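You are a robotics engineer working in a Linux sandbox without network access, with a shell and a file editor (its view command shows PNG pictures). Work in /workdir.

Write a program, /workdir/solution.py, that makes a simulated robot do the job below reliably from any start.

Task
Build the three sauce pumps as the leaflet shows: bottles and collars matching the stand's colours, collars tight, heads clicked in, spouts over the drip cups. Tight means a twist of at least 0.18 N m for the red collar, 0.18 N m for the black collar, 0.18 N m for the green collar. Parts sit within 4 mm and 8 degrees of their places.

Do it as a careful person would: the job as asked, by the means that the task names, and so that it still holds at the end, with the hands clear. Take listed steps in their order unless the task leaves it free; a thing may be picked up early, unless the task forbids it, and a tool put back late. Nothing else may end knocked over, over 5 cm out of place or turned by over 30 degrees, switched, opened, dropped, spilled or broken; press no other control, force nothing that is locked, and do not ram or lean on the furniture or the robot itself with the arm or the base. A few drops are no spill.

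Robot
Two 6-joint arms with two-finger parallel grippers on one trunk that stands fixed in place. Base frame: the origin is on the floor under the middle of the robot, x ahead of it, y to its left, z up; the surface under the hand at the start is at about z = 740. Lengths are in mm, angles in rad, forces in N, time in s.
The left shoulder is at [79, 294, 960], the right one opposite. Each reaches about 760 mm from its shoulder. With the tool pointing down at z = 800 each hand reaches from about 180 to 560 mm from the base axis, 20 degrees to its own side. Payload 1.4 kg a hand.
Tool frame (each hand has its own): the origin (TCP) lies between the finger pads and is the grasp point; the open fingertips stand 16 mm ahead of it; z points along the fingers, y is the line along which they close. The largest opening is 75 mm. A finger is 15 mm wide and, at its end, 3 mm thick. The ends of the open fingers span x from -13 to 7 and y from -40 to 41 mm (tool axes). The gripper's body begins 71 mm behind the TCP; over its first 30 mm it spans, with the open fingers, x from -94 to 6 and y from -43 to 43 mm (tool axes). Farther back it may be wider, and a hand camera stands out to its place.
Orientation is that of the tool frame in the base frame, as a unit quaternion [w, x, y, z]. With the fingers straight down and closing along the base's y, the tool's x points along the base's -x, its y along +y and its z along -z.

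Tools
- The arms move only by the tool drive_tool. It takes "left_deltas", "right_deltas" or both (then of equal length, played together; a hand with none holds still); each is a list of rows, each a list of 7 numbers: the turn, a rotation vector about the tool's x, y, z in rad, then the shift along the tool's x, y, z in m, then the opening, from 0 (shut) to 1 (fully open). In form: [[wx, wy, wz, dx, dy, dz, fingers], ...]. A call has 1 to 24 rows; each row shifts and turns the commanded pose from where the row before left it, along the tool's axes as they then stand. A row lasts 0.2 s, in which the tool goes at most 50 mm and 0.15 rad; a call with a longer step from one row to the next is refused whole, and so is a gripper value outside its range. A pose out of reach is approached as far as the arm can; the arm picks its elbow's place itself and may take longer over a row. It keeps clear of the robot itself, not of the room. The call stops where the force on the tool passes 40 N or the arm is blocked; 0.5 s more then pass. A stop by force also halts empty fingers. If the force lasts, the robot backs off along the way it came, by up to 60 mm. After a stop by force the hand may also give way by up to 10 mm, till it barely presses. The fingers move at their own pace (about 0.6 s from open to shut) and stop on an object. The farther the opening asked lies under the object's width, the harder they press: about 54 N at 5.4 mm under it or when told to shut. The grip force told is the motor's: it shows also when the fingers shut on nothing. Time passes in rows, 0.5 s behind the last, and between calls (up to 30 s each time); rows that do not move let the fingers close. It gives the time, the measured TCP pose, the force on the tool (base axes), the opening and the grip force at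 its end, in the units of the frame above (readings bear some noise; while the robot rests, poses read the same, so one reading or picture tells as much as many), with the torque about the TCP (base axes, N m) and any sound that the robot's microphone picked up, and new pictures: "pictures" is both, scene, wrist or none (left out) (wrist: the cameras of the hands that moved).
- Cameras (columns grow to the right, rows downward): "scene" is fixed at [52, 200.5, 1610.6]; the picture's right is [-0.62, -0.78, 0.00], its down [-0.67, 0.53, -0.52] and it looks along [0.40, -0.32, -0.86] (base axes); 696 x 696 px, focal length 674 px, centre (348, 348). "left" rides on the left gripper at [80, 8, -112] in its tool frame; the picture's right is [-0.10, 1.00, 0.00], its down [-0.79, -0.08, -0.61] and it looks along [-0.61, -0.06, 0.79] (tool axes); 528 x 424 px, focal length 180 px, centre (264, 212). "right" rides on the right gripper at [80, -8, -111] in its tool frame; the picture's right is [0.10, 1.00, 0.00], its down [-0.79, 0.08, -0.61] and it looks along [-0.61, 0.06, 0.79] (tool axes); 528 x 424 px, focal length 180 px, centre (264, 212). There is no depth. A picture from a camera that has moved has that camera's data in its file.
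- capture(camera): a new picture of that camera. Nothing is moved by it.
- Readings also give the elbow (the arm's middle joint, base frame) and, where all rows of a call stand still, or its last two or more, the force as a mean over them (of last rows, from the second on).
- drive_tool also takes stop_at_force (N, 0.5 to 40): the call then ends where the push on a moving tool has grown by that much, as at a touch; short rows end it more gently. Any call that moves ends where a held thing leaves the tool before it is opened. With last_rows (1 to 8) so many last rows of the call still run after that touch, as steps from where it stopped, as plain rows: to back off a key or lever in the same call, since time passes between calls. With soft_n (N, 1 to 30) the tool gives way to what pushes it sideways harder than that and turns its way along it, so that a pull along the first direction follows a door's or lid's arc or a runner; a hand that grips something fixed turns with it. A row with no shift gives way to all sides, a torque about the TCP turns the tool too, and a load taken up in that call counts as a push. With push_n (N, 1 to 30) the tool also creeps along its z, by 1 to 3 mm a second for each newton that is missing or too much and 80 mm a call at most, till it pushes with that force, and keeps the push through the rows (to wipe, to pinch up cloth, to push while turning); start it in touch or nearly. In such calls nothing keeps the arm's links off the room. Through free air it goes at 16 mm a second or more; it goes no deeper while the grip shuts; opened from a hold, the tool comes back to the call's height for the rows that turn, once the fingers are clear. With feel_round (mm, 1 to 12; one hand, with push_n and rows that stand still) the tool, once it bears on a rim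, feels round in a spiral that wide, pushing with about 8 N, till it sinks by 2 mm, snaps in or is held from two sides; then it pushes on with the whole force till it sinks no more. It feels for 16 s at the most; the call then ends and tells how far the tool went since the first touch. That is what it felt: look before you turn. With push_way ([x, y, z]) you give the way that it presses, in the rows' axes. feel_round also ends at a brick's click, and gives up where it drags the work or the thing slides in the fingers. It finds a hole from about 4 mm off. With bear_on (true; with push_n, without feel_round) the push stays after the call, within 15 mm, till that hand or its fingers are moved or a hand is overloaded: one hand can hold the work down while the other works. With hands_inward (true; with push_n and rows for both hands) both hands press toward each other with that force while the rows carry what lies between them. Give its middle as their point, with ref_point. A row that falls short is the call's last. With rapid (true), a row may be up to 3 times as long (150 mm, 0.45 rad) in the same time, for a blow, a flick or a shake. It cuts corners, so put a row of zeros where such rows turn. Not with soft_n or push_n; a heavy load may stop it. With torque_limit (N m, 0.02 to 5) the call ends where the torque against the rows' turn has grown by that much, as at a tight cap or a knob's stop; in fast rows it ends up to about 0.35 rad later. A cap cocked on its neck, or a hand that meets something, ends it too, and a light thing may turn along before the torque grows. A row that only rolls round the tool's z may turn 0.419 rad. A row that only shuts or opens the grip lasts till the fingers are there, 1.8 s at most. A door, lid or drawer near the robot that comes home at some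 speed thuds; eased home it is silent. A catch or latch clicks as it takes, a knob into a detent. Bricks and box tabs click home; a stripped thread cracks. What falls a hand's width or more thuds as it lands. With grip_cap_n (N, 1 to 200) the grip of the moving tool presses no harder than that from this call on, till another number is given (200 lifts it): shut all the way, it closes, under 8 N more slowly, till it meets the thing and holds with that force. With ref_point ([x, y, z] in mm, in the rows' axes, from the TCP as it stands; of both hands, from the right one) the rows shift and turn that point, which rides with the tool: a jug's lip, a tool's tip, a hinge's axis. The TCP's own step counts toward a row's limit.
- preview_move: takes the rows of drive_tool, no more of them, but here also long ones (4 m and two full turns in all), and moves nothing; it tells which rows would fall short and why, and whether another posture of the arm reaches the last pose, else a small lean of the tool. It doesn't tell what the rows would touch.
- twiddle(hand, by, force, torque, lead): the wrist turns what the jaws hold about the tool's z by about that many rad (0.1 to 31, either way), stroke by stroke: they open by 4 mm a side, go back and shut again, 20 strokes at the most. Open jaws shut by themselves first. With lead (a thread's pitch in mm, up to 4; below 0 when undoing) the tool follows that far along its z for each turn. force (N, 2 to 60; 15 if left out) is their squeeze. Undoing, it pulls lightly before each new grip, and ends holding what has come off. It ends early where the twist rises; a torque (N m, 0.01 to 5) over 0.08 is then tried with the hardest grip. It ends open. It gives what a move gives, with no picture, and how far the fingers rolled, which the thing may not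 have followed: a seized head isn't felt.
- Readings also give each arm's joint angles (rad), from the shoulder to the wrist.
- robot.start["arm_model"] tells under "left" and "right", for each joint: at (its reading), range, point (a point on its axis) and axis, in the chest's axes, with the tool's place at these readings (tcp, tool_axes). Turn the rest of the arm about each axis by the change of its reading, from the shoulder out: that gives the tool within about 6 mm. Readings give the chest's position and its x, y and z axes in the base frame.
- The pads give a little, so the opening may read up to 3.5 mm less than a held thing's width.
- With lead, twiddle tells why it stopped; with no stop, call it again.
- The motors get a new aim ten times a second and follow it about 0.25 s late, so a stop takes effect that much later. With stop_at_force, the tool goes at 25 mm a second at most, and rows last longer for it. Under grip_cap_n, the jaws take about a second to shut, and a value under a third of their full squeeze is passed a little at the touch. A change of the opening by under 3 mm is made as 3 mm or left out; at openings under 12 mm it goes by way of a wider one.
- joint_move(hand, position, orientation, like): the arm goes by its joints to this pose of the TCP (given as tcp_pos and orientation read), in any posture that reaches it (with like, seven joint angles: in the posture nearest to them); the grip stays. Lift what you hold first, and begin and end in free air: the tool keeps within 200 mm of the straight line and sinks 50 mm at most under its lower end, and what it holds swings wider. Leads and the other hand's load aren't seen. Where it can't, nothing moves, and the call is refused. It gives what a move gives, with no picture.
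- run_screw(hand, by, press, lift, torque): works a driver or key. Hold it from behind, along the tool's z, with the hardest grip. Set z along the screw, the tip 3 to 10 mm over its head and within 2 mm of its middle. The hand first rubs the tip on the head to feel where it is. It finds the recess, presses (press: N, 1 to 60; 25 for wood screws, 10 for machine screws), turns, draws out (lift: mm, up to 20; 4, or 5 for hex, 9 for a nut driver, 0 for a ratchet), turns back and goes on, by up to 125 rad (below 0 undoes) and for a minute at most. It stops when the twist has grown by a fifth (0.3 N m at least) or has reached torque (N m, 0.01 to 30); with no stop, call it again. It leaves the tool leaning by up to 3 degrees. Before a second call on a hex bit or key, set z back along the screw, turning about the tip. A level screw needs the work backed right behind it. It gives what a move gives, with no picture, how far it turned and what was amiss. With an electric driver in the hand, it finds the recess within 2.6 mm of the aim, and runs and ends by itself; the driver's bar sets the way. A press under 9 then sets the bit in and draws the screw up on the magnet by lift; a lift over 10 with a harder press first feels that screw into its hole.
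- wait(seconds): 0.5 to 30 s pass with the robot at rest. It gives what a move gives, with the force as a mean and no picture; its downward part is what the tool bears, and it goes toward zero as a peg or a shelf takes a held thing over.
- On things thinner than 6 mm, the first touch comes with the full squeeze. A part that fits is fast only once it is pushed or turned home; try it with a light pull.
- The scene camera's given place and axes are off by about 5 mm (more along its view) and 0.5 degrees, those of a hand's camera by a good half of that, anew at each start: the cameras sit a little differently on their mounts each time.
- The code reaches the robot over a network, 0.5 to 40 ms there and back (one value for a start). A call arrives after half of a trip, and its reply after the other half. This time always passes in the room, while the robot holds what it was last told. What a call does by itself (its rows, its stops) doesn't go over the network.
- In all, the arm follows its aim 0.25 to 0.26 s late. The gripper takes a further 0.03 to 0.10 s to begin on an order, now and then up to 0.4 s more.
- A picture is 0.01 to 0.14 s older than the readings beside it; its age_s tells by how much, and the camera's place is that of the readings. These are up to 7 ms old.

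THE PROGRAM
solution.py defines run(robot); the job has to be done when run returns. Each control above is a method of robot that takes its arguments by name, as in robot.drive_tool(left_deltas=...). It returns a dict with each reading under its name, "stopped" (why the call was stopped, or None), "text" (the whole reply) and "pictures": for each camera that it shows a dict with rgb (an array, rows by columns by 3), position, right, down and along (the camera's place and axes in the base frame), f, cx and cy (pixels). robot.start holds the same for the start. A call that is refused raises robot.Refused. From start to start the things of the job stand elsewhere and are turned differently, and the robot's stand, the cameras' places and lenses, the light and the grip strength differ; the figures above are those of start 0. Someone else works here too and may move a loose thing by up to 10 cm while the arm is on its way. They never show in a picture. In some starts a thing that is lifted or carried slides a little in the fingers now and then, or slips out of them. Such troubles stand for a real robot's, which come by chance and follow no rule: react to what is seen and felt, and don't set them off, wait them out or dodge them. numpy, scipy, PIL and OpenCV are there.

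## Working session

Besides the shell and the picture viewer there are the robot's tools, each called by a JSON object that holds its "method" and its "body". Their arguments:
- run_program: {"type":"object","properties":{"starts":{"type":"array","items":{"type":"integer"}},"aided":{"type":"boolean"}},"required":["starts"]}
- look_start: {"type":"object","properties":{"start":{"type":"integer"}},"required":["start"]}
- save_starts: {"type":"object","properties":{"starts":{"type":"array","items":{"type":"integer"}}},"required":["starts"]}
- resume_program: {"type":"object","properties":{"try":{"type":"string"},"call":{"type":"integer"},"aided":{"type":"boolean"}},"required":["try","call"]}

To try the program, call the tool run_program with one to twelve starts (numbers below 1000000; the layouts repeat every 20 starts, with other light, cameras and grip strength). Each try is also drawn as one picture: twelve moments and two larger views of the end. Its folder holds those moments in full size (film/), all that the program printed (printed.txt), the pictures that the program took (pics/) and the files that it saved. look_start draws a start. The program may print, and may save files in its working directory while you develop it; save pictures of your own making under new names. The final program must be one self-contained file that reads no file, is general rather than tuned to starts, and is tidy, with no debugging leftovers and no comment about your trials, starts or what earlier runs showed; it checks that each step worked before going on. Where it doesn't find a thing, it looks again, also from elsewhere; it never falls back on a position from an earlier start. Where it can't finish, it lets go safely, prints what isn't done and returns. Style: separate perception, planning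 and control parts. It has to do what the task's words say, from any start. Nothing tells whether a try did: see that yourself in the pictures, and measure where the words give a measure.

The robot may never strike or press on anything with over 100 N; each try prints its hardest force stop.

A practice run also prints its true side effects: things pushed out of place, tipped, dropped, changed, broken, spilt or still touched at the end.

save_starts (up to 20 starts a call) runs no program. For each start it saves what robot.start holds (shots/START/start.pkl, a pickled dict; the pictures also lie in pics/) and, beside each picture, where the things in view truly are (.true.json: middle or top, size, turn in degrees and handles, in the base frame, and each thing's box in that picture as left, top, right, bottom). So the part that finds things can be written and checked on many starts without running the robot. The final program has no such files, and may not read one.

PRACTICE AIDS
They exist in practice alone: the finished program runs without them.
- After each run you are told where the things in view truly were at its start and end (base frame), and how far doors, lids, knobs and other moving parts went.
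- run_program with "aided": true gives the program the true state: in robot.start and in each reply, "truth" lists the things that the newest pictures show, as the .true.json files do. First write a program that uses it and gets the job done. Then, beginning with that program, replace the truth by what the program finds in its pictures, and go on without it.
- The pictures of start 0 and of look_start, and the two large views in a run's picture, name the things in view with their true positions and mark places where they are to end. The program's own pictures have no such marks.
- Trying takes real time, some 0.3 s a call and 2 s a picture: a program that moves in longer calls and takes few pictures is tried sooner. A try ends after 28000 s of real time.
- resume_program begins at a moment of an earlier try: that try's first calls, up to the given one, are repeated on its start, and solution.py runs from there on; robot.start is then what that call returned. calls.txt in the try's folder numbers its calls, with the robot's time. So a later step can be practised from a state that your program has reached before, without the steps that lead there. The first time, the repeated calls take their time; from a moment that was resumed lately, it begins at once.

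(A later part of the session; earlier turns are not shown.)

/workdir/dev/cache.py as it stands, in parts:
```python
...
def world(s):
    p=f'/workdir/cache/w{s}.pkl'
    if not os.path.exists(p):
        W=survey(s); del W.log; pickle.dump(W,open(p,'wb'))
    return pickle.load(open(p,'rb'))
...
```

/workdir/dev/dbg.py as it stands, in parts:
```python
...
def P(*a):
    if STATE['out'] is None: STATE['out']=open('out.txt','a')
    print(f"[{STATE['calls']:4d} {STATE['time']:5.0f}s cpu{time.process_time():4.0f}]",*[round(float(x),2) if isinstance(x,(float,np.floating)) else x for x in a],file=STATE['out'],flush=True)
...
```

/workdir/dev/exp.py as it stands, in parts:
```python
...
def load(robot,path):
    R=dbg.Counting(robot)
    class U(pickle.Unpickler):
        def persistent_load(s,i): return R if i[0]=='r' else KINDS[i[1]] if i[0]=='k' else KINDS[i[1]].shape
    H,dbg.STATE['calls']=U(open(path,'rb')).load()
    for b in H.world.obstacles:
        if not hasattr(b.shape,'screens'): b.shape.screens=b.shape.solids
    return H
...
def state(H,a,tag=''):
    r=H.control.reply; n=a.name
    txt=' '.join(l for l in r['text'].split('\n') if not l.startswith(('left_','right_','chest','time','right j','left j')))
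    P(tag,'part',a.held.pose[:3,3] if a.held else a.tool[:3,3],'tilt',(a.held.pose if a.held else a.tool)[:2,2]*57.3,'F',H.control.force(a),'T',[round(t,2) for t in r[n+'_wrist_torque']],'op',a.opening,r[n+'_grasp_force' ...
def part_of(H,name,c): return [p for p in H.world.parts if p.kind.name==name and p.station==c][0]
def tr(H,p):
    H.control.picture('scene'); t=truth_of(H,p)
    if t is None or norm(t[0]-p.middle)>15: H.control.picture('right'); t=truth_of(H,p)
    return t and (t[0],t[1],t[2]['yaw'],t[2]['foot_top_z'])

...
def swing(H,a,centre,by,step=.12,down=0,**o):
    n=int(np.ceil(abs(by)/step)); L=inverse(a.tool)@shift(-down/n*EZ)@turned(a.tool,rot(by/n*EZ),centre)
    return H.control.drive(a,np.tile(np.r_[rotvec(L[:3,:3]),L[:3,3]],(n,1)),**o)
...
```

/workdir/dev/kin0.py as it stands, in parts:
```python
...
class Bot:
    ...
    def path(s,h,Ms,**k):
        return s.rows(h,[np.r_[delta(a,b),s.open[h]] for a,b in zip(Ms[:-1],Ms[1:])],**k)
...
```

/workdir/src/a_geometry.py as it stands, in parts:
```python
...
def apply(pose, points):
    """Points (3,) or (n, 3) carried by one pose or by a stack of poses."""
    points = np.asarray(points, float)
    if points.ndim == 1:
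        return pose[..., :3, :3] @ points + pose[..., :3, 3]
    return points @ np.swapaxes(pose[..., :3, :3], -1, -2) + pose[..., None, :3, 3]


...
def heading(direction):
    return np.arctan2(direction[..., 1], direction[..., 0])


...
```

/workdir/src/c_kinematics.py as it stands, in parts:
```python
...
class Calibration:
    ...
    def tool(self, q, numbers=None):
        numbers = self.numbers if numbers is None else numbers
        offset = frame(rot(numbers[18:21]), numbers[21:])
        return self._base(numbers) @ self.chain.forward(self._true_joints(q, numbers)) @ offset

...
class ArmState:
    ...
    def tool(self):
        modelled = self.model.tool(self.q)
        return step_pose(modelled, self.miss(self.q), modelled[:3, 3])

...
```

```bash
cd /workdir; cat src/j_control.py src/k_skills.py dev/exp.py
```

```text
from h_grasps import *

# ======================================================================================================================
# Control
# ======================================================================================================================


class Setback(Exception):
    """A step did not come off; the job looks again and tries anew."""


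def reading_pose(reply, name):
    w, x, y, z = reply[f"{name}_orientation"]
    return frame(Rotation.from_quat([x, y, z, w]).as_matrix(), reply[f"{name}_tcp_pos"])


class Controller:
    """Drives the arms to poses on the board and keeps the world's record of them up to date."""

    def __init__(self, robot, world):
        self.robot, self.world = robot, world
        self.fingers = {arm: min(1.0, robot.start[f"{arm.name}_opening"] / MAX_OPENING) for arm in world.arms}
        self.reply = self._note(robot.start)
        for arm in world.arms:
            arm.mount = inverse(reading_pose(robot.start, arm.name)) @ picture_pose(robot.start["pictures"][arm.name])

    def _note(self, reply):
        for arm in self.world.arms:
            arm.q = arm.chain.sharpen(np.delete(reply[f"{arm.name}_joint angles"], 2), reply[f"{arm.name}_tcp_pos"])
            arm.opening = reply[f"{arm.name}_opening"]
            if arm.held:
                arm.held.pose = arm.tool @ arm.in_hand
        return reply

    def picture(self, camera):
        return self.robot.capture(camera=camera)["pictures"][camera]

    def force(self, arm):
        return np.array(self.reply.get(f"{arm.name}_mean force") or self.reply[f"{arm.name}_wrist_force"])

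    @staticmethod
    def check_reach(arm, steps):
        """Refuses rows that would stretch the arm out, since it cannot be steered there."""
        poses = itertools.accumulate(frame(rot(steps[:, :3]), steps[:, 3:]), np.matmul, initial=arm.chain.forward(arm.q))
        bend = arm.chain.inverse(np.array(list(poses)))[0][:, 2] - ELBOW_SET
        if bend.min() < min(bend[0] - 0.02, LEAST_BEND - 0.06):
            raise Setback("out of reach")

    def drive(self, arm, steps, **options):
        """Plays rows of turn and shift (rad and mm); gives the reason if they were stopped."""
        self.check_reach(arm, np.asarray(steps))
        rows = [[*map(float, step[:3]), *map(float, step[3:] / 1000), self.fingers[arm]] for step in np.asarray(steps)]
        for first in range(0, len(rows), 24):
            self.reply = self._note(self.robot.drive_tool(**{f"{arm.name}_deltas": rows[first:first + 24]}, **options))
            if self.reply["stopped"]:
                return self.reply["stopped"]
        return None

    def rest(self, arm, rows=2, **options):
        return self.drive(arm, np.zeros((rows, 6)), **options)

    def set_fingers(self, arm, width, **options):
        self.fingers[arm] = float(np.clip(width / MAX_OPENING, 0, 1))
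        return self.rest(arm, 1, **options)

    @staticmethod
    def steps_along(arm, postures, pace, gentle=True):
        """Rows that lead through closely spaced postures at a pace in mm a row, starting and ending gently."""
        poses = arm.chain.forward(postures)
        small = pose_step(poses[:-1], poses[1:])
        length = np.r_[0, np.cumsum(np.maximum(norm(small[:, 3:]), min(pace, 40) / 0.12 * norm(small[:, :3])))] + 1e-9
        marks = [0.0]
        while marks[-1] < length[-1]:
            room = min(marks[-1], length[-1] - marks[-1])
            marks.append(marks[-1] + (min(pace, 8 + 0.7 * room) if gentle else pace))
        marks = np.array(marks) * length[-1] / marks[-1]
        poses = arm.chain.forward(np.stack([np.interp(marks, length, column) for column in postures.T], -1))
        local = inverse(poses[:-1]) @ poses[1:]
        return np.c_[rotvec(local[:, :3, :3]), local[:, :3, 3]]

    def follow(self, arm, path, pace=40.0):
        """Goes through free air along straight ways between postures."""
        fine = np.vstack([np.linspace(a, b, 40) for a, b in zip([arm.q, *path[1:]], path[1:])])
        stopped = self.drive(arm, self.steps_along(arm, fine, pace))
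        if stopped:
            raise Setback(stopped)
        if joint_way(arm.q, path[-1]) > 14:
            self.drive(arm, self.steps_along(arm, np.linspace(arm.q, path[-1], 10), pace))

    def glide(self, arm, goal, pace=15.0, **options):
        """Moves the tool straight to a pose; gives the reason if it was stopped."""
        if arm.model.solve(goal)[1] < -0.03:
            raise Setback("out of reach")
        start, end = arm.chain.forward(np.array([arm.q, arm.readings_for(goal)]))
        postures = arm.chain.inverse(blend(start, end, np.linspace(0, 1, 12)))[0]
        return self.drive(arm, self.steps_along(arm, postures, pace, pace > 8), **options)

    def settle(self, arm, goal, tolerance=1.0, tries=4):
        """Glides to a pose in free air, and on till the readings agree with it."""
        for _ in range(tries):
            way, turn = gap_between(arm.tool, goal)
            if way < tolerance and turn < tolerance * 0.6 * DEG:
                return
            stopped = self.glide(arm, goal)
            if stopped:
                raise Setback(stopped)
from j_control import *
from dbg import P, snap  #dbg

# ======================================================================================================================
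# Skills: looking, taking and leaving
# ======================================================================================================================

HOME = np.array([-0.75, -0.1, 1.75, 1.2, 1.57, -0.4])
GRIP_FORCE = {"drip cup": 12, "bottle": 45, "tube": 45, "collar": 45, "spring": 25, "head": 45}


class Hands:
    def __init__(self, robot):
        first = robot.start["pictures"]["scene"]
        self.world = World(find_board(View(first, picture_pose(first))))
        self.control, self.random = Controller(robot, self.world), np.random.default_rng(0)
        self.world.views.append(scene_view(self.world, first))
        self.last_view = {}

    def look(self, arm, *unsure):
        before = arm.tool  #dbg
        view = self.last_view[arm] = hand_view(self.world, arm, self.control.picture(arm.name), unsure)
        if arm.held:
            arm.held.pose = arm.tool @ arm.in_hand
        P('  look' if view.located else 'NOT LOCATED', view.fit.count, view.fit.support, pose_step(before, arm.tool) * np.repeat([57.3, 1], 3))  #dbg
        return view

    def look_from_above(self):
        return scene_view(self.world, self.control.picture("scene"))

    def find_mount(self, arm):
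        pictures, openings = [], []
        for width in (MAX_OPENING, 25):
            self.control.set_fingers(arm, width)
            self.control.rest(arm)
            pictures.append(self.control.picture(arm.name))
            openings.append(arm.opening)
        arm.mount = fit_mount(arm, pictures, openings).pose

    def park(self, arm):
        if joint_way(arm.q, HOME) > 60:
            self.go(arm, HOME)

    def go(self, arm, posture):
        path = plan_path(Space(self.world, arm), posture)
        if path is None:
            raise Setback("no free way")
        self.control.follow(arm, path)

    def look_around(self, points, count, heights=(170, 240), arms=None):
        """Views of these points from as many sides as may be, by whichever hand gets the better ones."""
        views, earlier = [], []
        for _ in range(count):
            options = [(gain * (1 if joint_way(arm.q, HOME) > 60 else 0.6), arm, q) for arm in arms or self.world.arms
                       for q, gain in plan_look(self.world, arm, self.last_view[arm], points, earlier, heights, self.random)]
            for _, arm, q in sorted(options, key=lambda option: -option[0])[:8]:
                try:
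                    self.park(self.world.other(arm))
                    self.go(arm, q)
                except Setback:
                    continue
                view = self.look(arm)
                quality = sight_quality(view, points, view.pose, view.covered(view.robot, 8))
                earlier.append((view.eye, quality * in_sight(self.world.bodies(), view.eye, points)))
                views += [view] * view.located
                break
        return views

    def refit(self, part, views, turn=2 * DEG, way=1.5):
        """Corrects a resting part's pose by new views; gives the fit."""
        fit = fit_part(views, part, self.world.all_but(part), turn, way, (3, 1.5, 1, 0.7))
        P('  refit', part.kind, pose_step(part.pose @ shift(part.shape.centre), fit.pose @ shift(part.shape.centre)) * np.repeat([57.3, 1], 3), fit.count, fit.support)  #dbg
        if fit.support > 0.25 and fit.count > 15:
            part.pose = fit.pose
        snap(views[0], [part], self.world.bodies(), 'refit', part.middle)  #dbg
        return fit

    def refit_held(self, arm, view, depth=0.05):
        """Corrects the held part's pose in the hand; depth is how far it may go along the line of sight."""
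        part, tool = arm.held, arm.tool[:3, :3]
        sight = axes_from(apply(part.pose, arm.site) - view.eye, tool[:, 1])
        covariance = block_diag(tool * np.square([0.7, 3, 0.7]) @ tool.T * DEG ** 2,
                                sight * np.square([1.5, 0.5, depth]) @ sight.T)
        fit = fit_body([view], part, self.world.all_but(part), covariance, (3, 1.5, 1, 0.7), arm.site)
        P('  in hand', part.kind, pose_step(arm.in_hand @ shift(arm.site), inverse(arm.tool) @ fit.pose @ shift(arm.site)) * np.repeat([57.3, 1], 3), fit.count, fit.support)  #dbg
        if fit.support > 0.25 and fit.count > 15:
            part.pose, arm.in_hand = fit.pose, inverse(arm.tool) @ fit.pose
        return fit

    def refit_seated(self, part, view, point, way=1.5):
        """Corrects the place of a part that stands plumb at a known height."""
        covariance = np.diag(np.square([0.003, 0.003, 0.03, way, way, 0.05]))
        fit = fit_body([view], part, self.world.all_but(part), covariance, (2.5, 1.2, 0.7, 0.6), point)
        P('  seated', part.kind, apply(fit.pose, point) - apply(part.pose, point), fit.count, fit.support)  #dbg
        if fit.support > 0.2 and fit.count > 8:
            part.pose = fit.pose
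        return fit

    @staticmethod
    def set_depth(arm, view, point, level):
        """Moves the held part along the line of sight till this point of it lies at a level that is known."""
        sight = apply(arm.held.pose, point) - view.eye
        rise = np.clip(level - apply(arm.held.pose, point)[2], -6, 6)
        P('  depth', rise, unit(sight))  #dbg
        arm.held.pose = shift(rise * sight * sight[2] / (sight[2] ** 2 + 0.02 * sight @ sight)) @ arm.held.pose
        arm.in_hand = inverse(arm.tool) @ arm.held.pose

    def take(self, part, hold):
        arm, control = hold.arm, self.control
        self.park(self.world.other(arm))
        control.set_fingers(arm, hold.opening, grip_cap_n=GRIP_FORCE[part.kind.name])
        part.pose, grip = hold.part_pose, inverse(hold.part_pose) @ hold.tool
        site = apply(inverse(hold.part_pose), hold.site)
        self.go(arm, arm.readings_for(shift(hold.hand_way) @ hold.tool))
        if self.refit(part, [self.look(arm, part), self.look_from_above()], 4 * DEG, 2.5).support < 0.28:
            control.glide(arm, shift(hold.hand_way * 0.5 + 50 * EZ) @ arm.tool)
            raise Setback("the part has moved")
        control.settle(arm, shift(hold.hand_way * 0.85) @ part.pose @ grip, 2.0, 1)
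        stopped = control.glide(arm, part.pose @ grip, 9)
        self.refit(part, [self.look(arm, part)])
        P('at grip', stopped, pose_step(arm.tool, part.pose @ grip) * np.repeat([57.3, 1], 3))  #dbg
        if not stopped:
            control.settle(arm, part.pose @ grip, 1.5, 2)
        in_hand = inverse(arm.tool) @ part.pose
        in_hand = turned(in_hand, rot_between(in_hand[:3, :3] @ grip[:3, 1], EY), apply(in_hand, site))
        control.set_fingers(arm, 0)
        control.rest(arm)
        P('shut', arm.opening, hold.width, control.reply[arm.name + '_grasp_force'])  #dbg
        level = apply(part.pose, site)[2]
        arm.held, arm.site, arm.in_hand = part, site, shift(-apply(in_hand, site)[1] * EY) @ in_hand
        view = self.look(arm)
        self.refit_held(arm, view)
        self.set_depth(arm, view, site, level)
        stopped = control.glide(arm, shift(hold.part_way) @ arm.tool)
        view = self.look(arm)
        self.refit_held(arm, view)
        snap(view, [part], self.world.all_but(None), 'held', part.middle)  #dbg
        P('lifted', stopped, arm.opening)  #dbg
        return site

    def bring(self, arm, hold):
        """Carries the held part to the upper end of the straight way to its berth."""
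        self.go(arm, arm.readings_for(shift(hold.part_way) @ hold.tool))
        view = self.look(arm)
        self.refit_held(arm, view)
        return view

    def let_go(self, arm, hold):
        part = arm.held
        self.control.set_fingers(arm, hold.opening)
        self.control.rest(arm)
        arm.held = None
        self.control.glide(arm, shift(hold.hand_way) @ arm.tool)
        return part
"experiment helpers"
import sys; sys.path[:0]=['/workdir/src','/workdir/dev']
from k_skills import *
import dbg,pickle,time
from dbg import P,snap
from plan import goals,desc,KINDS
np.set_printoptions(precision=1,suppress=True,linewidth=220)
D6=np.repeat([57.3,1],3)
def begin(robot,s):
    R=dbg.Counting(robot); H=Hands(R); W=H.world
    L=pickle.load(open(f'/workdir/cache/p{s}.pkl','rb')); W.obstacles=L[-1][1]; W.obstacles[0].shape=leaflet_shape(); [setattr(b.shape,'screens',b.shape.solids) for b in W.obstacles]; W.parts=[Part(KINDS[n],p) for n,p in L[:-1]]
    for a in W.arms: H.find_mount(a); H.look(a)
    x,y=np.meshgrid(np.arange(-190,211,40.),np.arange(-440,421,40.)); pts=np.stack([x,y,0*x+10],-1).reshape(-1,3)
    H.park(W.arms[1])
    for a,n in zip(W.arms,(2,4)):
        earlier=[]; pp=pts[pts[:,1]<200] if a.side<0 else pts[pts[:,1]>80]
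        for k in range(n):
            for q,gain in plan_look(W,a,H.last_view[a],pp,earlier,(190,260),H.random):
                try: H.go(a,q); break
                except Setback: pass
            v=H.look(a); earlier.append((v.eye,sight_quality(v,pp,v.pose,v.covered(v.robot,8))))
        if a.side>0: H.park(a)
    return H
class Pk(pickle.Pickler):
    def persistent_id(s,o):
        if isinstance(o,Kind): return ('k',str(o))
        if isinstance(o,Shape):
            for n,k in KINDS.items():
                if k.shape is o: return ('s',n)
        if isinstance(o,dbg.Counting): return ('r','')
def save(H,name):
    H.control.reply={k:v for k,v in H.control.reply.items() if k!='pictures'}
    Pk(open(name+'.pkl','wb')).dump((H,dbg.STATE['calls'])); P('SAVED',name)
def load(robot,path):
    R=dbg.Counting(robot)
    class U(pickle.Unpickler):
        def persistent_load(s,i): return R if i[0]=='r' else KINDS[i[1]] if i[0]=='k' else KINDS[i[1]].shape
    H,dbg.STATE['calls']=U(open(path,'rb')).load()
    for b in H.world.obstacles:
        if not hasattr(b.shape,'screens'): b.shape.screens=b.shape.solids
    return H
def fetch(H,p,c,G=None):
    G=G or goals(p.kind,c)
    while True:
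        cost,holds=Router(H.world,p,G,H.random).plan_taking(); P('PLAN',p.kind,c,cost,*map(desc,holds))
        try: site=H.take(p,holds[0]); a=holds[0].arm
        except Setback as e: P('SETBACK',e); refind(H,p); continue
        cost,holds=Router(H.world,p,G,H.random).plan_leaving(a,site); P('LEAVE',cost,*map(desc,holds)); h=holds[0]
        V=H.bring(a,h)
        if h.berth.final: return a,h,V
        down(H,a,h); H.let_go(a,h); p.pose=h.part_pose; H.refit(p,[H.look(a)],.1,3)
def down(H,a,h,goal=None):
    C=H.control; goal=h.part_pose if goal is None else goal
    T=goal@inverse(a.in_hand); C.settle(a,shift(h.part_way)@T,.8); P('above',pose_step(a.held.pose,shift(h.part_way)@goal)*D6)
    st=C.glide(a,shift(-2*EZ)@T,8,stop_at_force=15); P('down',st,pose_step(a.held.pose,goal)*D6,C.force(a)); return st
def easiest(H,name,c):
    ps=[p for p in H.world.parts if p.kind.name==name and p.kind.colour in('',c) and p.station is None]
    return min(ps,key=lambda p:Router(H.world,p,goals(p.kind,c),H.random).plan_taking()[0])

def refind(H,p):
    W=H.world; W.parts.remove(p); m=p.middle*(1,1,0); x,y=np.meshgrid(*[np.arange(-100,101,40.)]*2); pts=np.stack([x,y,0*x+20],-1).reshape(-1,3)+m
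    V=H.look_around(pts,4); W.rejected=[]; f=find_parts(W,V,[p.kind],m+(-150,-150,-9),m+(150,150,135)); p.pose=f[0].pose; W.parts[-1]=p; P('refound',p.middle)
def truth_of(H,p):
    B=np.array([490,-190,750.]); T=[t for t in H.control.robot.truth if p.kind.name.split()[-1] in t['name'] and p.kind.colour in t['name']]
    t=min(T,key=lambda t:norm(t['centre']-B-p.middle),default=None); return t and (np.array(t['centre'])-B,t['tilt'],t['turn'] if 'turn' in t else {k:v for k,v in t.items() if k not in('box','centre','name','tilt')})
def state(H,a,tag=''):
    r=H.control.reply; n=a.name
    txt=' '.join(l for l in r['text'].split('\n') if not l.startswith(('left_','right_','chest','time','right j','left j')))
    P(tag,'part',a.held.pose[:3,3] if a.held else a.tool[:3,3],'tilt',(a.held.pose if a.held else a.tool)[:2,2]*57.3,'F',H.control.force(a),'T',[round(t,2) for t in r[n+'_wrist_torque']],'op',a.opening,r[n+'_grasp_force'],txt[:200])
def part_of(H,name,c): return [p for p in H.world.parts if p.kind.name==name and p.station==c][0]
def tr(H,p):
    H.control.picture('scene'); t=truth_of(H,p)
    if t is None or norm(t[0]-p.middle)>15: H.control.picture('right'); t=truth_of(H,p)
    return t and (t[0],t[1],t[2]['yaw'],t[2]['foot_top_z'])

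def plumb(pose,point,axis=None):
    axis=pose[:3,2]*np.sign(pose[2,2]) if axis is None else axis
    return turned(pose,rot_between(axis,EZ),apply(pose,point))
def thread(H,a,tip,target,mouth,tol=.4,push=3):
    C=H.control; p=a.held
    def measure(tag):
        v=H.look(a); H.refit_held(a,v); H.refit_seated(target,v,mouth); miss=apply(target.pose,mouth)-apply(p.pose,tip)
        P('MISS',tag,miss); snap(v,[p,target],H.world.all_but(None),tag,apply(p.pose,tip),40,7); return v,miss
    for attempt in range(6):
        for k in range(5):
            miss=apply(target.pose,mouth)-apply(p.pose,tip)
            C.glide(a,shift(miss+3*EZ)@plumb(p.pose,tip)@inverse(a.in_hand)); v,miss=measure('aim')
            if norm(miss[:2])<tol and abs(miss[2]+3)<1.5: break
        z0=a.tool[2,3]; C.rest(a,5,push_n=push,push_way=list(map(float,a.tool[:3,:3].T@-EZ))); state(H,a,'pushed'); P(tr(H,p),tr(H,target))
        v,miss=measure('pushed')
        if miss[2]>5.5: return True
        H.set_depth(a,v,tip,apply(target.pose,mouth)[2])
        C.glide(a,shift(2*EZ)@a.tool)
def arc(H,a,centre,tool,ignore,opening):
    ang=np.arange(-36,37)*5*DEG; T=np.array([turned(tool,rot(t*EZ),centre) for t in ang]); q,room=a.model.solve(T)
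    cl=clearances(apply(T,GRIPPER.points(opening)),H.world.bodies(ignore),10).min(1); ok=(room>.05)&(cl>2)
    lo=hi=36
    while lo>0 and ok[lo-1]: lo-=1
    while hi<72 and ok[hi+1]: hi+=1
    return ang[lo],ang[hi]
def swing(H,a,centre,by,step=.12,down=0,**o):
    n=int(np.ceil(abs(by)/step)); L=inverse(a.tool)@shift(-down/n*EZ)@turned(a.tool,rot(by/n*EZ),centre)
    return H.control.drive(a,np.tile(np.r_[rotvec(L[:3,:3]),L[:3,3]],(n,1)),**o)
def downway(a): return list(map(float,a.tool[:3,:3].T@-EZ))
def strokes(H,centre,ignore,tilts=(25,35,45,55)):
    best=[]
    for a in H.world.arms:
        for tilt in tilts:
            az=np.arange(-36,37)*5*DEG; T=shift(centre)@tool_pose(np.zeros(3),az,tilt*DEG)@shift((1,0,-6))
            q,room=a.model.solve(T); cl=clearances(apply(T,GRIPPER.points(52)),H.world.bodies(ignore),10).min(1); lab,n=ndimage.label((room>.12)&(cl>3))
            for k in range(n): i=np.flatnonzero(lab==k+1); best.append((min(len(i),30)-tilt/20,a,T[i[-1]],az[i[-1]]-az[i[0]],tilt))
    return max(best,key=lambda b:b[0])[1:]
```

```bash
cd /workdir; cat solution.py; echo ------; cat runs/008_start110/solution.py; echo ------; cat dev/dbg.py dev/dv.py dev/det.py dev/plan.py dev/cache.py dev/replay.py dev/show.py
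```

```text
import sys; sys.path[:0]=['/workdir/src','/workdir/dev']
from exp import *
def run(robot):
    H=load(robot,'/workdir/runs/021_start0/down.pkl'); C=H.control; a=H.world.arms[1]; p=a.held; tube=part_of(H,'tube','red'); b=part_of(H,'bottle','red')
    C.set_fingers(a,52); C.rest(a); a.held=None; P(tr(H,p)); C.glide(a,a.tool@shift(-60*EZ)); tube.pose=upright((57,80.5,18.6)); p.pose=upright((57,80.5,106)); p.station='red'
    a,T,span,tilt=strokes(H,p.middle,[p]); P(span/DEG,tilt)
    M=turned(T,rot(-span/2*EZ),p.middle); H.go(a,a.readings_for(M@shift(-55*EZ))); v=H.look(a,p); H.refit(p,[v,H.look_from_above()],.1,3); P(p.middle,tr(H,p))
    a,T,span,tilt=strokes(H,p.middle,[p]); C.settle(a,turned(T,rot(-span/2*EZ),p.middle)); swing(H,a,p.middle,span/2); H.refit(p,[H.look(a,p)]); T=strokes(H,p.middle,[p],[tilt])[1]; C.settle(a,T); H.saved=(span,); save(H,'ready')
    for stroke in range(5):
        C.set_fingers(a,0,grip_cap_n=20); C.rest(a,1); state(H,a,'regrip'); P(tr(H,p)); done=0
        for k in range(int(span/.6)):
            st=swing(H,a,apply(a.tool,(-1,0,6)),-.6,push_n=3,push_way=downway(a),torque_limit=.25); done+=.6; state(H,a,f'turn {st}'); P('     ',tr(H,p),tr(H,b)[2])
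            if st: save(H,'stop'); return
        C.set_fingers(a,52); swing(H,a,apply(a.tool,(-1,0,6)),done); H.refit(p,[H.look(a,p)],.05,3); C.settle(a,strokes(H,p.middle,[p],[tilt])[1])
------
import sys; sys.path[:0]=['/workdir/src','/workdir/dev']
from j_control import *
import pickle,time
np.set_printoptions(precision=2,suppress=True,linewidth=200)
def run(robot):
    out=open('out.txt','w'); log=[]
    def P(*a): print(*a,file=out,flush=True)
    pic=robot.start['pictures']['scene']; W=World(find_board(View(pic,picture_pose(pic)))); C=Controller(robot,W)
    def keep(cam,pic,tag=''):
        p=dict(pic); p['rgb']=cv2.imencode('.png',pic['rgb'])[1]
        log.append(dict(cam=cam,pic=p,tag=tag,read={k:v for k,v in C.reply.items() if k not in('pictures','truth','text','arm_model')})); return pic
    v=scene_view(W,keep('scene',pic)); P('scene',v.fit.count,v.fit.support)
    W.obstacles=[Body(Shape(UNKNOWN).box((190,-600,-10),(400,400,300)).finish(),np.eye(4))]
    x,y=np.meshgrid(np.arange(-190,211,40.),np.arange(-440,421,40.)); pts=np.stack([x,y,0*x+10],-1).reshape(-1,3); earlier=[]; sv={}
    rng=np.random.default_rng(0)
    def look(arm,pic):
        t=time.time(); ob=W.obstacles; W.obstacles=[]; before=arm.tool; v=hand_view(W,arm,pic); sv[arm]=v; W.obstacles=ob
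        P(arm.name,v.located,v.fit.count,round(v.fit.support,2),'pred err',np.array(gap_between(before,arm.tool))*(1,57.3),'resid',arm.seen_miss*np.repeat([57.3,1],3),round(time.time()-t,2))
        earlier.append((v.eye,sight_quality(v,pts,v.pose,v.covered(v.robot,8))*in_sight(FIXTURE,v.eye,pts)))
    for arm in W.arms:
        pics=[keep(arm.name,robot.start['pictures'][arm.name],'mount')]; ops=[arm.opening]
        C.set_fingers(arm,25); C.rest(arm); pics.append(keep(arm.name,C.picture(arm.name),'mount')); ops.append(arm.opening)
        f=fit_mount(arm,pics,ops); P('mount',pose_step(arm.mount,f.pose),f.count,f.support); arm.mount=f.pose
        look(arm,pics[-1])
    for arm,n in zip(W.arms,(6,9)):
        home=arm.q.copy(); home=np.array([-0.75,-0.1,1.75,1.2,1.57,-0.4])
        other=W.other(arm)
        if arm.name=='left':
            C.follow(other,plan_path(Space(W,other),home))
        for k in range(n):
            t=time.time()
            for q,gain in plan_look(W,arm,sv[arm],pts[pts[:,1]*arm.side>-200 if arm.side<0 else pts[:,1]>80],[(e,s[pts[:,1]*arm.side>-200 if arm.side<0 else pts[:,1]>80]) for e,s in earlier],(190,260) if k<2 or arm.side>0 else (150,230),rng):
                path=plan_path(Space(W,arm),q)
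                if path is not None: break
            P('  plan',round(gain,1),len(path),round(time.time()-t,2),arm.model.tool(q)[:3,3])
            C.follow(arm,path); look(arm,keep(arm.name,C.picture(arm.name)))
        C.follow(arm,plan_path(Space(W,arm),home))
    v=scene_view(W,keep('scene',C.picture('scene'))); P('scene',v.fit.count,v.fit.support)
    for arm in W.arms: P(arm.model.numbers/arm.model.SPREAD)
    pickle.dump(log,open('log.pkl','wb'))
------
"debug helpers for runs"
import pickle,time,os,sys,json
import numpy as np, cv2
np.set_printoptions(precision=1,suppress=True,linewidth=220)
STATE=dict(out=None,calls=0,time=0,n=0)
def P(*a):
    if STATE['out'] is None: STATE['out']=open('out.txt','a')
    print(f"[{STATE['calls']:4d} {STATE['time']:5.0f}s cpu{time.process_time():4.0f}]",*[round(float(x),2) if isinstance(x,(float,np.floating)) else x for x in a],file=STATE['out'],flush=True)
class Counting:
    def __init__(s,robot): s._r=robot; s.last=robot.start; s.truth=robot.start.get('truth')
    def __getattr__(s,k):
        v=getattr(s._r,k)
        if not callable(v) or k=='Refused': return v
        def f(**kw):
            STATE['calls']+=1; r=v(**kw); STATE['time']=r.get('time',STATE['time']); s.truth=r.get('truth') or s.truth
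            if k!='capture':
                s.last=r
                with open('replies.txt','a') as o: print(STATE['calls'],k,{a:b for a,b in kw.items() if 'deltas' not in a},'|',' '.join(l for l in r['text'].split('\n') if not l.startswith(('left_','right_','chest','time'))),file=o)
            return r
        return f
def snap(view,bodies,scene,tag,centre=None,half=70,sc=4):
    from dv import draw,around
    os.makedirs('dbg',exist_ok=True); STATE['n']+=1
    box=around(view,centre,half) if centre is not None else None
    im=draw(view,bodies,scene,sc=sc if box else 1.2,box=box,gamma=.75,r=14)
    cv2.putText(im,f"{STATE['calls']} {tag}",(4,16),0,.5,(255,255,0),1,cv2.LINE_AA)
    cv2.imwrite(f"dbg/{STATE['calls']:04d}_{STATE['n']:03d}_{tag.replace(' ','_')}.jpg",im[...,::-1])
"dev helpers"
import sys; sys.path[:0]=['/workdir/src','/workdir/dev']
import pickle,time,json,glob,os
from d_vision import *
from mont import montage
np.set_printoptions(precision=2,suppress=True,linewidth=200)
OFFS=pickle.load(open('/workdir/dev/g3.pkl','rb'))[1]
def board0(s): return np.array([490+OFFS[s%20][0],-190+OFFS[s%20][1],750.])
def start(s): return pickle.load(open(f'/workdir/shots/{s}/start.pkl','rb'))
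def crop(view,sc,box,gamma=1):
    x0,y0,x1,y1=box if box is not None else (0,0,*view.size)
    M=np.array([[sc,0,(0.5-x0)*sc-0.5],[0,sc,(0.5-y0)*sc-0.5]],float)
    im=view.rgb if gamma==1 else (255*(view.rgb/255.)**gamma).astype(np.uint8)
    return cv2.warpAffine(im,M,(int((x1-x0)*sc),int((y1-y0)*sc)),flags=cv2.INTER_CUBIC),M
def draw(view,bodies,scene,sc=2,box=None,col=(0,255,255),gamma=1,r=16):
    im,M=crop(view,sc,box,gamma)
    if bodies:
        e=Edges(view,bodies,scene)
        for p,t in zip(e.pixels@M[:,:2].T+M[:,2],e.telling): cv2.circle(im,tuple((p*16).round().astype(int)),r,col if t else (255,0,255),-1,cv2.LINE_AA,4)
    return im
def around(view,p,half):
    uv,z=view.project(np.asarray(p,float)); return (uv[0]-half,uv[1]-half,uv[0]+half,uv[1]+half)
def truth(s):
    th={}
    for c in ['scene','left','right']:
        for t in json.load(open(f'/workdir/shots/{s%20}/pics/000_{c}.true.json'))['things']: th[(t['name'],tuple(t['centre']))]=t
    return [dict(t,centre=np.array(t['centre'])-board0(s)) for t in th.values()]
def read_pose(r,h):
    o=r[h+'_orientation']; return frame(Rotation.from_quat([o[1],o[2],o[3],o[0]]).as_matrix(),r[h+'_tcp_pos'])
def read_joints(r,h): return np.delete(r[h+'_joint angles'],2)
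SIDE={'left':1,'right':-1}
from cache import *
LOW,HIGH=(-232,-470,-9),(262,450,135)
def run(s):
    W=world(s); W.obstacles=[find_leaflet(W.views)]; T=truth(s); out=[]; t0=time.time()
    for wanted in [[BOTTLES[c]] for c in('green','red','black')]+[[CUP]*3]+[[COLLARS[c]] for c in COLOURS]+[[TUBE]*3+[HEAD]*3,[SPRING]*3]:
        W.rejected=[]
        if wanted[0]==CUP: W.obstacles+=find_heaps(W,W.views,(-260,-560,-6),(330,660,230)); out.append(f'{s:2d} heaps '+str([(len(b.shape.solids),b.shape.corners.min(0).round(),b.shape.corners.max(0).round()) for b in W.obstacles[1:]]).replace('array',''))
        t=time.time(); F=find_parts(W,W.views[1:],wanted,LOW,HIGH); t=time.time()-t
        if len(F)<len(wanted): out.append(f'{s:2d} MISSING {len(wanted)-len(F)} of {wanted[0]}; rejected '+'; '.join(f'{p.kind} {p.middle.round(0)} {p.debug[0]:.2f} {p.debug[1]:.2f}' for p in W.rejected[:3]))
        for p in F:
            c=[x for x in T if p.kind.name.split()[-1] in x['name'] and p.kind.colour in x['name']]
            x=min(c,key=lambda x:norm(x['centre']-p.middle)) if c else None
            tilt=np.degrees(angle_between(p.pose[:3,2],EZ)); err=norm(x['centre']-p.middle) if x else 99
            if p.kind==SPRING: tilt=min(tilt,180-tilt)
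            if (err<2.5 and abs(tilt-x['tilt'])<5) or (err>40 and p.debug[0]>1.6 and (len(c)<3 and p.kind.colour=='' or not c)): continue
            out.append(f"{s:2d} {str(p.kind):13s} {p.middle.round(0)} tilt {tilt:4.0f} | err {err:5.1f} tilt {x['tilt'] if x else -1:3d} of {len(c)} | merit {p.debug[0]:.2f} sup {p.debug[1]:.2f} n {p.debug[2]} {np.array(p.debug[3])} t {t:.1f}")
    pickle.dump([(str(p.kind),p.pose) for p in W.parts]+[('obstacles',W.obstacles)],open(f'cache/p{s}.pkl','wb'))
    return '\n'.join(out+[f'{s:2d} time {time.time()-t0:.0f}'])
if __name__=='__main__':
    from multiprocessing import Pool
    with Pool(2) as P:
        for o in P.imap(run,[int(a) for a in sys.argv[1:]] or range(20)): print(o,flush=True)
from cache import *
KINDS={str(k):k for k in [CUP,TUBE,SPRING,HEAD,*BOTTLES.values(),*COLLARS.values()]}
HOME=np.array([-0.75,-0.1,1.75,1.2,1.57,-0.4])
def known(s):
    W=world(s); L=pickle.load(open(f'/workdir/cache/p{s}.pkl','rb')); W.obstacles=L[-1][1]
    W.parts=[Part(KINDS[n],p) for n,p in L[:-1]]; return W
def goals(kind,c):
    y=STATION_Y[c]; P=lambda z,yaw=0:upright((POCKET_X,y,z),yaw); top=PLATE_Z+BOTTLE_HEIGHT; tz=top-FLANGE_Z
    if kind is CUP: return [Berth(upright((RING_X,y,PLATE_Z)),25,0,True)]
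    if kind.name=='bottle': return [Berth(P(PLATE_Z+d),50-d,d/10,True) for d in (0,10)]
    if kind is TUBE: return [Berth(P(tz+d),FLANGE_Z+10-d,d/20,True) for d in (0,12,24)]
    if kind.name=='collar': return [Berth(P(top-4),40,0,True)]
    if kind is SPRING: return [Berth(P(tz+TUBE_HEIGHT-d),d+10,(22-d)/8,True) for d in (22,16,10)]
    return [Berth(P(tz+TUBE_HEIGHT-12,np.pi+a),22,abs(a)*.6,True) for a in np.arange(-8,9)*15*DEG]
def desc(h):
    t=h.tool; return f"{h.arm.name[0]}({t[0,3]:.0f},{t[1,3]:.0f},{t[2,3]:.0f} w{h.width:.0f} tilt{np.degrees(np.arccos(-t[2,2])):.0f})"
def run(s):
    W=known(s); out=[]; rng=np.random.default_rng(0)
    for name in ('drip cup','bottle','tube','collar','spring','head'):
        todo=[p for p in W.parts if p.kind.name==name]
        for c in ('red','black','green'):
            ps=[p for p in todo if p.kind.colour in('',c)]
            if not ps: continue
            p=min(ps,key=lambda p:p.middle[0]-3*p.middle[2]); todo.remove(p); t=time.time()
            G=goals(p.kind,c); cost,H=Router(W,p,G,rng).plan_taking(); t=time.time()-t
            if cost>4 or t>3 or len(sys.argv)==2: out.append(f"{s:2d} {str(p.kind):13s} at {p.middle.round()} up {p.pose[2,2]:.1f} cost {cost:.1f} t {t:.1f} "+' '.join(map(desc,H)))
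            p.pose=G[0].pose if name!='head' else G[8].pose; p.station=c
    return '\n'.join(out)
if __name__=='__main__':
    for k in KINDS.values(): t=time.time(); n=len(grips_of(k).tools); t=time.time()-t; t>.01 and print(k,n,round(t,2))
    from multiprocessing import Pool
    with Pool(2) as P:
        for o in P.imap(run,[int(a) for a in sys.argv[1:]] or range(20)): print(o,flush=True)
from replay import *
os.makedirs('/workdir/cache',exist_ok=True)
def world(s):
    p=f'/workdir/cache/w{s}.pkl'
    if not os.path.exists(p):
        W=survey(s); del W.log; pickle.dump(W,open(p,'wb'))
    return pickle.load(open(p,'rb'))
def ortho(views,z=5,res=1.0,box=(-230,260,-470,450),best=3):
    x,y=np.meshgrid(np.arange(box[1],box[0],-res),np.arange(box[3],box[2],-res),indexing='ij'); P=np.stack([x,y,0*x+z],-1)
    ims,ws=[],[]
    for v in views:
        uv,d=v.project(P); m=sample(v.covered(v.robot,4).astype(np.uint8),uv,cv2.INTER_NEAREST)
        w=v.inside(uv,d)*(m==0)*v.focal/np.maximum(d,1)*unit(v.eye-P)[...,2]**3
        ims.append(sample(v.balanced(),uv,cv2.INTER_CUBIC)); ws.append(w)
    ws=np.array(ws)**4+1e-12; return np.clip((np.array(ims)*ws[...,None]).sum(0)/ws.sum(0)[...,None],0,255).astype(np.uint8)
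"rebuilds a World from a survey log"
from dv import *
from j_control import *
def unpack(l):
    p=dict(l['pic']); p['rgb']=cv2.imdecode(p['rgb'],1); return p
def set_read(W,r):
    for a in W.arms:
        a.q=a.chain.sharpen(read_joints(r,a.name),r[a.name+'_tcp_pos']); a.opening=r[a.name+'_opening']
def survey(s,upto=99):
    L=pickle.load(open(glob.glob(f'/workdir/runs/00[78]_start{100+s}/log.pkl')[0],'rb'))
    p=unpack(L[0]); W=World(find_board(View(p,picture_pose(p)))); set_read(W,L[0]['read']); W.log=L
    v=scene_view(W,p); v.cam='scene'; W.views.append(v); pend=[]
    for l in L[1:upto]:
        p=unpack(l); set_read(W,l['read'])
        if l['cam']=='scene': v=scene_view(W,p)
        else:
            a=W.arms[l['cam']=='right']
            if l['tag']=='mount':
                pend.append((p,a.opening))
                if len(pend)<2: continue
                a.mount=inverse(read_pose(l['read'],a.name))@picture_pose(p); a.mount=fit_mount(a,*zip(*pend)).pose; pend=[]
            v=hand_view(W,a,p)
        v.cam=l['cam']; W.views.append(v)
    return W
import sys,glob,cv2; sys.path.insert(0,'/workdir/dev')
from mont import montage
"usage: show.py run first last [cols] [filter]"
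d=glob.glob(f'/workdir/runs/{sys.argv[1]}*')[0]; a,b=int(sys.argv[2]),int(sys.argv[3])
F=[f for f in sorted(glob.glob(d+'/dbg/*.jpg')) if a<=int(f.split('/')[-1][:4])<=b and (len(sys.argv)<6 or sys.argv[5] in f)]
cols=int(sys.argv[4]) if len(sys.argv)>4 else 4; w=min(560,1600//cols)
montage([cv2.resize(i:=cv2.imread(f)[...,::-1],(w,w*i.shape[0]//i.shape[1]),interpolation=cv2.INTER_AREA) for f in F[:cols*4]],cols,'/workdir/pics/m.png'); print(len(F))
```

View /workdir/start0/pics/000_scene.png

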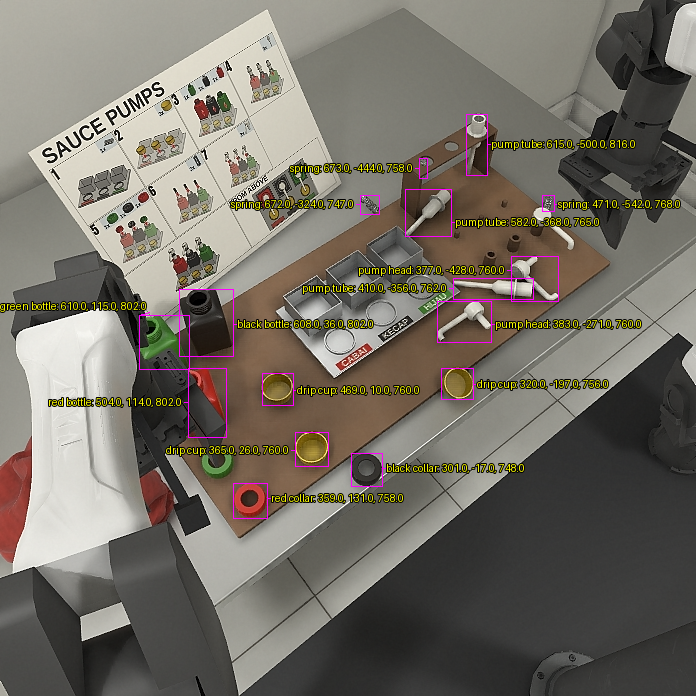

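```bash
cd /workdir; cat runs/023_start0/out.txt | cut -c1-260; tail -12 runs/023_start0/replies.txt | cut -c1-500; cat runs/023_start0/printed.txt | tail -30 | cut -c1-300; ls runs/023_start0; cat shots/0/pics/000_scene.true.json | head -c 1500
```

```text
[ 239   249s cpu   1] (array([ 56.,  80., 114.]), 0, -125.0, [856.0, 872.0])
[ 240   250s cpu   1] 155.0 25
[ 242   255s cpu   1]   look 552 0.63 [-0.2  0.   0.1 -0.5  1.6 -0.4]
[ 243   255s cpu   1]   refit red collar [-0.   0.  -0.  -1.1 -0.3 -0.1] 53 0.88
[ 244   255s cpu   1] [ 55.9  80.2 113.9] (array([ 56.,  80., 114.]), 0, -125.0, [856.0, 872.0])
[ 248   260s cpu   1]   look 484 0.63 [-0.4  0.2  0.1 -3.9 -0.8 -2.1]
[ 248   260s cpu   1]   refit red collar [ 1.8  1.  -0.   0.3 -0.2  0.8] 38 0.58
[ 252   264s cpu   1] SAVED ready
[ 254   266s cpu   1] regrip part [ 57.2  76.5 119. ] tilt [-4.4 24. ] F [-3.7 -0.7 -1.4] T [0.02, -0.02, 0.0] op 41.2 16.3 
[ 255   266s cpu   1] (array([ 55.,  80., 116.]), 0, -125.0, [858.0, 874.0])
[ 256   268s cpu   1] turn None part [ 53.   77.5 113.8] tilt [ 9.5 22.8] F [ 4.1  1.7 11.4] T [-0.11, 0.21, 0.07] op 41.2 16.2 
[ 258   268s cpu   1]       (array([ 57.,  81., 114.]), 1, -159.0, [856.0, 872.0]) 0.0
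[ 259   270s cpu   1] turn None part [ 54.5  78.4 115.9] tilt [21.  13.5] F [3.3 1.  6.8] T [-0.09, 0.21, 0.04] op 41.2 16.0 
[ 261   270s cpu   1]       (array([ 57.,  81., 114.]), 1, 167.0, [856.0, 872.0]) 0.0
[ 262   272s cpu   1] turn None part [ 54.3  79.  115.1] tilt [24.9 -1.2] F [-7.2 -2.4  6.4] T [0.04, 0.13, 0.12] op 41.2 16.2 
[ 264   272s cpu   1]       (array([ 57.,  81., 113.]), 1, 133.0, [855.0, 872.0]) 0.0
[ 265   273s cpu   1] turn None part [ 55.5  80.5 115.5] tilt [ 20.  -15.4] F [-8.9 -3.2  2.1] T [-0.04, 0.08, 0.09] op 41.2 15.7 
[ 267   273s cpu   1]       (array([ 57.,  81., 113.]), 1, 99.0, [855.0, 871.0]) 0.0
[ 270   279s cpu   1]   look 471 0.63 [ 0.  -0.1  0.   0.5  0.4  0.3]
[ 270   279s cpu   1]   refit red collar [-1.7 -1.1  0.1 -1.1  4.6 -3.4] 22 0.57
[ 276   284s cpu   1] regrip part [ 55.5  80.7 116.3] tilt [-4.5 23.8] F [-6.  -1.7 -0.9] T [0.01, -0.08, -0.05] op 40.6 16.1 
[ 277   284s cpu   1] (array([ 54.,  81., 115.]), 1, 99.0, [857.0, 874.0])
[ 278   286s cpu   1] turn None part [ 54.7  81.5 112. ] tilt [ 9.7 22.6] F [ 5.6  0.2 11.3] T [-0.13, 0.35, 0.04] op 40.9 16.9 
[ 280   286s cpu   1]       (array([ 56.,  81., 112.]), 0, 65.0, [854.0, 870.0]) 0.0
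[ 281   287s cpu   1] turn None part [ 55.2  82.  112.3] tilt [21.2 13. ] F [4.8 1.6 8.5] T [-0.04, 0.32, 0.12] op 40.6 16.5 
[ 283   287s cpu   1]       (array([ 56.,  81., 112.]), 0, 31.0, [854.0, 870.0]) 0.0
[ 284   289s cpu   1] turn None part [ 55.6  82.4 112.4] tilt [25.2 -1.6] F [6.3 2.  8.1] T [0.06, 0.23, 0.02] op 40.6 15.9 
[ 286   289s cpu   2]       (array([ 56.,  82., 112.]), 1, -3.0, [854.0, 870.0]) 0.0
[ 287   292s cpu   2] turn None part [ 56.4  83.7 112.3] tilt [ 19.7 -16. ] F [-8.6 -5.9  2.7] T [0.04, -0.02, 0.12] op 40.6 16.2 
[ 289   292s cpu   2]       (array([ 57.,  82., 112.]), 1, -38.0, [853.0, 870.0]) 0.0
[ 292   297s cpu   2]   look 458 0.61 [ 0.1 -0.1  0.1  0.6  0.6  1.3]
[ 292   297s cpu   2]   refit red collar [ 0.3  1.8 -0.  -0.1 -3.3 -0.6] 25 0.59
[ 296   301s cpu   2] regrip part [ 56.3  78.2 117.1] tilt [-3.8 23.6] F [1.3 0.1 2.1] T [0.05, 0.02, -0.02] op 41.2 16.1 
[ 297   301s cpu   2] (array([ 55.,  80., 111.]), 0, -36.0, [853.0, 869.0])
[ 298   303s cpu   2] turn None part [ 54.1  78.7 114.4] tilt [ 9.7 22.4] F [ 4.1 -0.6 11. ] T [-0.04, 0.17, 0.09] op 41.2 16.1 
[ 300   303s cpu   2]       (array([ 57.,  81., 111.]), 0, -70.0, [853.0, 869.0]) 0.0
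[ 301   305s cpu   2] turn None part [ 53.1  79.4 115. ] tilt [20.8 12.3] F [3.6 1.9 7.6] T [-0.06, 0.22, 0.1] op 40.9 16.2 
[ 303   305s cpu   2]       (array([ 56.,  81., 111.]), 0, -104.0, [853.0, 869.0]) 0.0
[ 304   307s cpu   2] turn None part [ 52.9  80.6 114.7] tilt [24.1 -1.7] F [-10.7  -5.1   2.9] T [0.12, 0.01, 0.06] op 40.9 15.9 
[ 306   307s cpu   2]       (array([ 57.,  81., 110.]), 0, -138.0, [852.0, 869.0]) 0.0
[ 307   308s cpu   2] turn None part [ 54.2  81.8 114.8] tilt [ 19.  -15.2] F [3.5 2.  5.2] T [0.09, 0.05, 0.09] op 40.9 16.1 
[ 309   308s cpu   2]       (array([ 56.,  81., 110.]), 0, -172.0, [852.0, 868.0]) 0.0
[ 312   314s cpu   2]   look 483 0.63 [-0.  -0.1 -0.1  0.3 -0.2  0.2]
[ 312   314s cpu   2]   refit red collar [-0.3 -1.8 -0.   0.2  2.8 -1.7] 26 0.55
[ 315   317s cpu   2] regrip part [ 55.5  80.3 113.6] tilt [-4.1 24. ] F [0.5 0.  0.8] T [0.0, -0.01, -0.01] op 41.2 16.0 
[ 316   317s cpu   2] (array([ 54.,  81., 110.]), 0, -172.0, [852.0, 868.0])
[ 317   318s cpu   2] turn None part [ 53.6  80.2 109.6] tilt [ 9.5 22.3] F [ 3.  -1.8 13.5] T [-0.07, 0.19, 0.08] op 41.5 15.9 
[ 319   318s cpu   2]       (array([ 56.,  81., 109.]), 0, 154.0, [851.0, 868.0]) -2.0
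[ 320   320s cpu   2] turn None part [ 53.2  80.5 110.3] tilt [20.6 12.9] F [-0.4 -1.2  6.5] T [0.03, 0.12, 0.08] op 41.2 16.8 
[ 322   320s cpu   2]       (array([ 56.,  81., 109.]), 0, 120.0, [851.0, 867.0]) -2.0
[ 323   322s cpu   2] turn None part [ 52.9  81.3 110. ] tilt [24.3 -1.1] F [-4.1 -2.2  5.4] T [0.06, 0.09, 0.1] op 41.2 16.0 
[ 325   322s cpu   2]       (array([ 56.,  81., 109.]), 0, 86.0, [851.0, 867.0]) -2.0
[ 326   324s cpu   2] turn None part [ 54.   82.9 110.2] tilt [ 19.5 -15.2] F [-6.8 -4.8  2.8] T [0.06, 0.0, 0.1] op 41.2 16.1 
[ 328   324s cpu   2]       (array([ 56.,  81., 109.]), 1, 52.0, [850.0, 867.0]) -2.0
[ 331   330s cpu   2]   look 462 0.61 [-0.   0.  -0.1  0.  -0.7  0.1]
[ 331   330s cpu   2]   refit red collar [ 1.9 -0.9  0.  -0.4 -2.3 -1.4] 31 0.56
[ 334   334s cpu   2] regrip part [ 55.3  78.  112.9] tilt [-4.1 23.8] F [4.3 1.1 1.4] T [-0.07, 0.08, -0.09] op 40.9 15.7 
[ 335   334s cpu   2] (array([ 54.,  80., 109.]), 1, 54.0, [850.0, 867.0])
[ 336   335s cpu   2] turn stopped in row 3 (right hand): the torque grew by the amount asked; the commanded pose is now the measured one part [ 54.7  77.7 111.3] tilt [-0.7 24.1] F [-9.8 -2.5  0. ] T [0.04, -0.04, -0.01] op 41.2 17.2 stopped in row 3 (right h
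[ 338   335s cpu   2]       (array([ 55.,  81., 108.]), 0, 50.0, [850.0, 867.0]) 2.0
[ 338   335s cpu   2] SAVED stop
314 drive_tool {'grip_cap_n': 20} | right joints allow a turn about the tool's z of: [0.349, -0.524]
315 drive_tool {} | right joints allow a turn about the tool's z of: [0.349, -0.524]
317 drive_tool {'push_n': 3, 'push_way': [0.42549120159892473, 0.0035644042427252567, 0.9049555416617431], 'torque_limit': 0.25} | right joints allow a turn about the tool's z of: [2.793, -1.222]
320 drive_tool {'push_n': 3, 'push_way': [0.42338378873324384, -0.005653040060288134, 0.9059327848002633], 'torque_limit': 0.25} | right joints allow a turn about the tool's z of: [2.269, -1.92]
323 drive_tool {'push_n': 3, 'push_way': [0.4235579224206517, 0.00133594137309296, 0.9058680376386777], 'torque_limit': 0.25} | right joints allow a turn about the tool's z of: [1.571, -2.443]
326 drive_tool {'push_n': 3, 'push_way': [0.4245462270833584, 0.0017762454269922951, 0.9054045206544246], 'torque_limit': 0.25} | right joints allow a turn about the tool's z of: [0.873, -3.142]
329 drive_tool {} | right joints allow a turn about the tool's z of: [0.873, -3.142]
330 drive_tool {} | right joints allow a turn about the tool's z of: [0.698, -0.524]
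332 drive_tool {} | right joints allow a turn about the tool's z of: [0.349, -0.524]
333 drive_tool {'grip_cap_n': 20} | right joints allow a turn about the tool's z of: [0.349, -0.524]
334 drive_tool {} | right joints allow a turn about the tool's z of: [0.349, -0.524]
336 drive_tool {'push_n': 3, 'push_way': [0.4223592593749335, 0.002391164561429423, 0.9064253628138929], 'torque_limit': 0.25} | right joints allow a turn about the tool's z of: [0.873, -0.698] stopped in row 3 (right hand): the torque grew by the amount asked; the commanded pose is now the measured one
calls.txt
dbg
film
film.png
out.txt
pics
printed.txt
ready.pkl
replies.txt
solution.py
stop.pkl
{"time_s": 0.0, "things": [{"name": "red bottle", "centre": [504.0, 114.0, 802.0], "size": [55.0, 55.0, 104.0], "yaw": 72.0, "tilt": 0, "foot_top_z": [750.0, 854.0], "box": [188, 368, 226, 437]}, {"name": "pump tube", "centre": [582.0, -368.0, 765.0], "size": [32.0, 32.0, 120.0], "yaw": 13.0, "tilt": 87, "foot_top_z": [746.0, 784.0], "box": [405, 189, 451, 236]}, {"name": "spring", "centre": [673.0, -444.0, 758.0], "size": [14.0, 13.0, 36.0], "yaw": 175.0, "tilt": 0, "foot_top_z": [740.0, 776.0], "box": [419, 158, 427, 178]}, {"name": "drip cup", "centre": [320.0, -197.0, 756.0], "size": [44.0, 44.0, 20.0], "yaw": 167.0, "tilt": 23, "foot_top_z": [737.0, 776.0], "box": [441, 368, 473, 399]}, {"name": "black bottle", "centre": [608.0, 36.0, 802.0], "size": [55.0, 55.0, 104.0], "yaw": 72.0, "tilt": 0, "foot_top_z": [750.0, 854.0], "box": [179, 289, 233, 356]}, {"name": "pump tube", "centre": [410.0, -356.0, 762.0], "size": [32.0, 32.0, 120.0], "yaw": -51.0, "tilt": 82, "foot_top_z": [738.0, 786.0], "box": [453, 278, 533, 299]}, {"name": "spring", "centre": [672.0, -324.0, 747.0], "size": [14.0, 13.0, 36.0], "yaw":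 -90.0, "tilt": 90, "foot_top_z": [737.0, 756.0], "box": [360, 195, 379, 214]}, {"name": "drip cup", "centre": [469.0, 10.0, 760.0], "size": [44.0, 44.0, 20.0], "yaw": 178.0, "tilt": 0, "foot_top_z": [750.0, 770.0], "box": [262, 373, 293, 405]}, {"name": "green bottle", "centre": [610.0, 115.0, 802.0], "size": [55.0, 55.0, 104.0], "yaw": -90.0, "tilt": 0, "foot_top_z":
```

```bash
cd /workdir
cat > solution.py <<'E'
import sys; sys.path[:0]=['/workdir/src','/workdir/dev']
from exp import *
def run(robot):
    H=load(robot,'/workdir/runs/023_start0/stop.pkl'); C=H.control; a=H.world.arms[1]; p=part_of(H,'collar','red'); b=part_of(H,'bottle','red')
    for k in range(22):
        st=swing(H,a,apply(a.tool,(-1,0,6)),-.1,step=.05); state(H,a,f'turn {st} {heading(a.tool[:3,1])/DEG:.1f}'); P('     ',tr(H,p),tr(H,b)[2])
E
```

```text
(no output)
```

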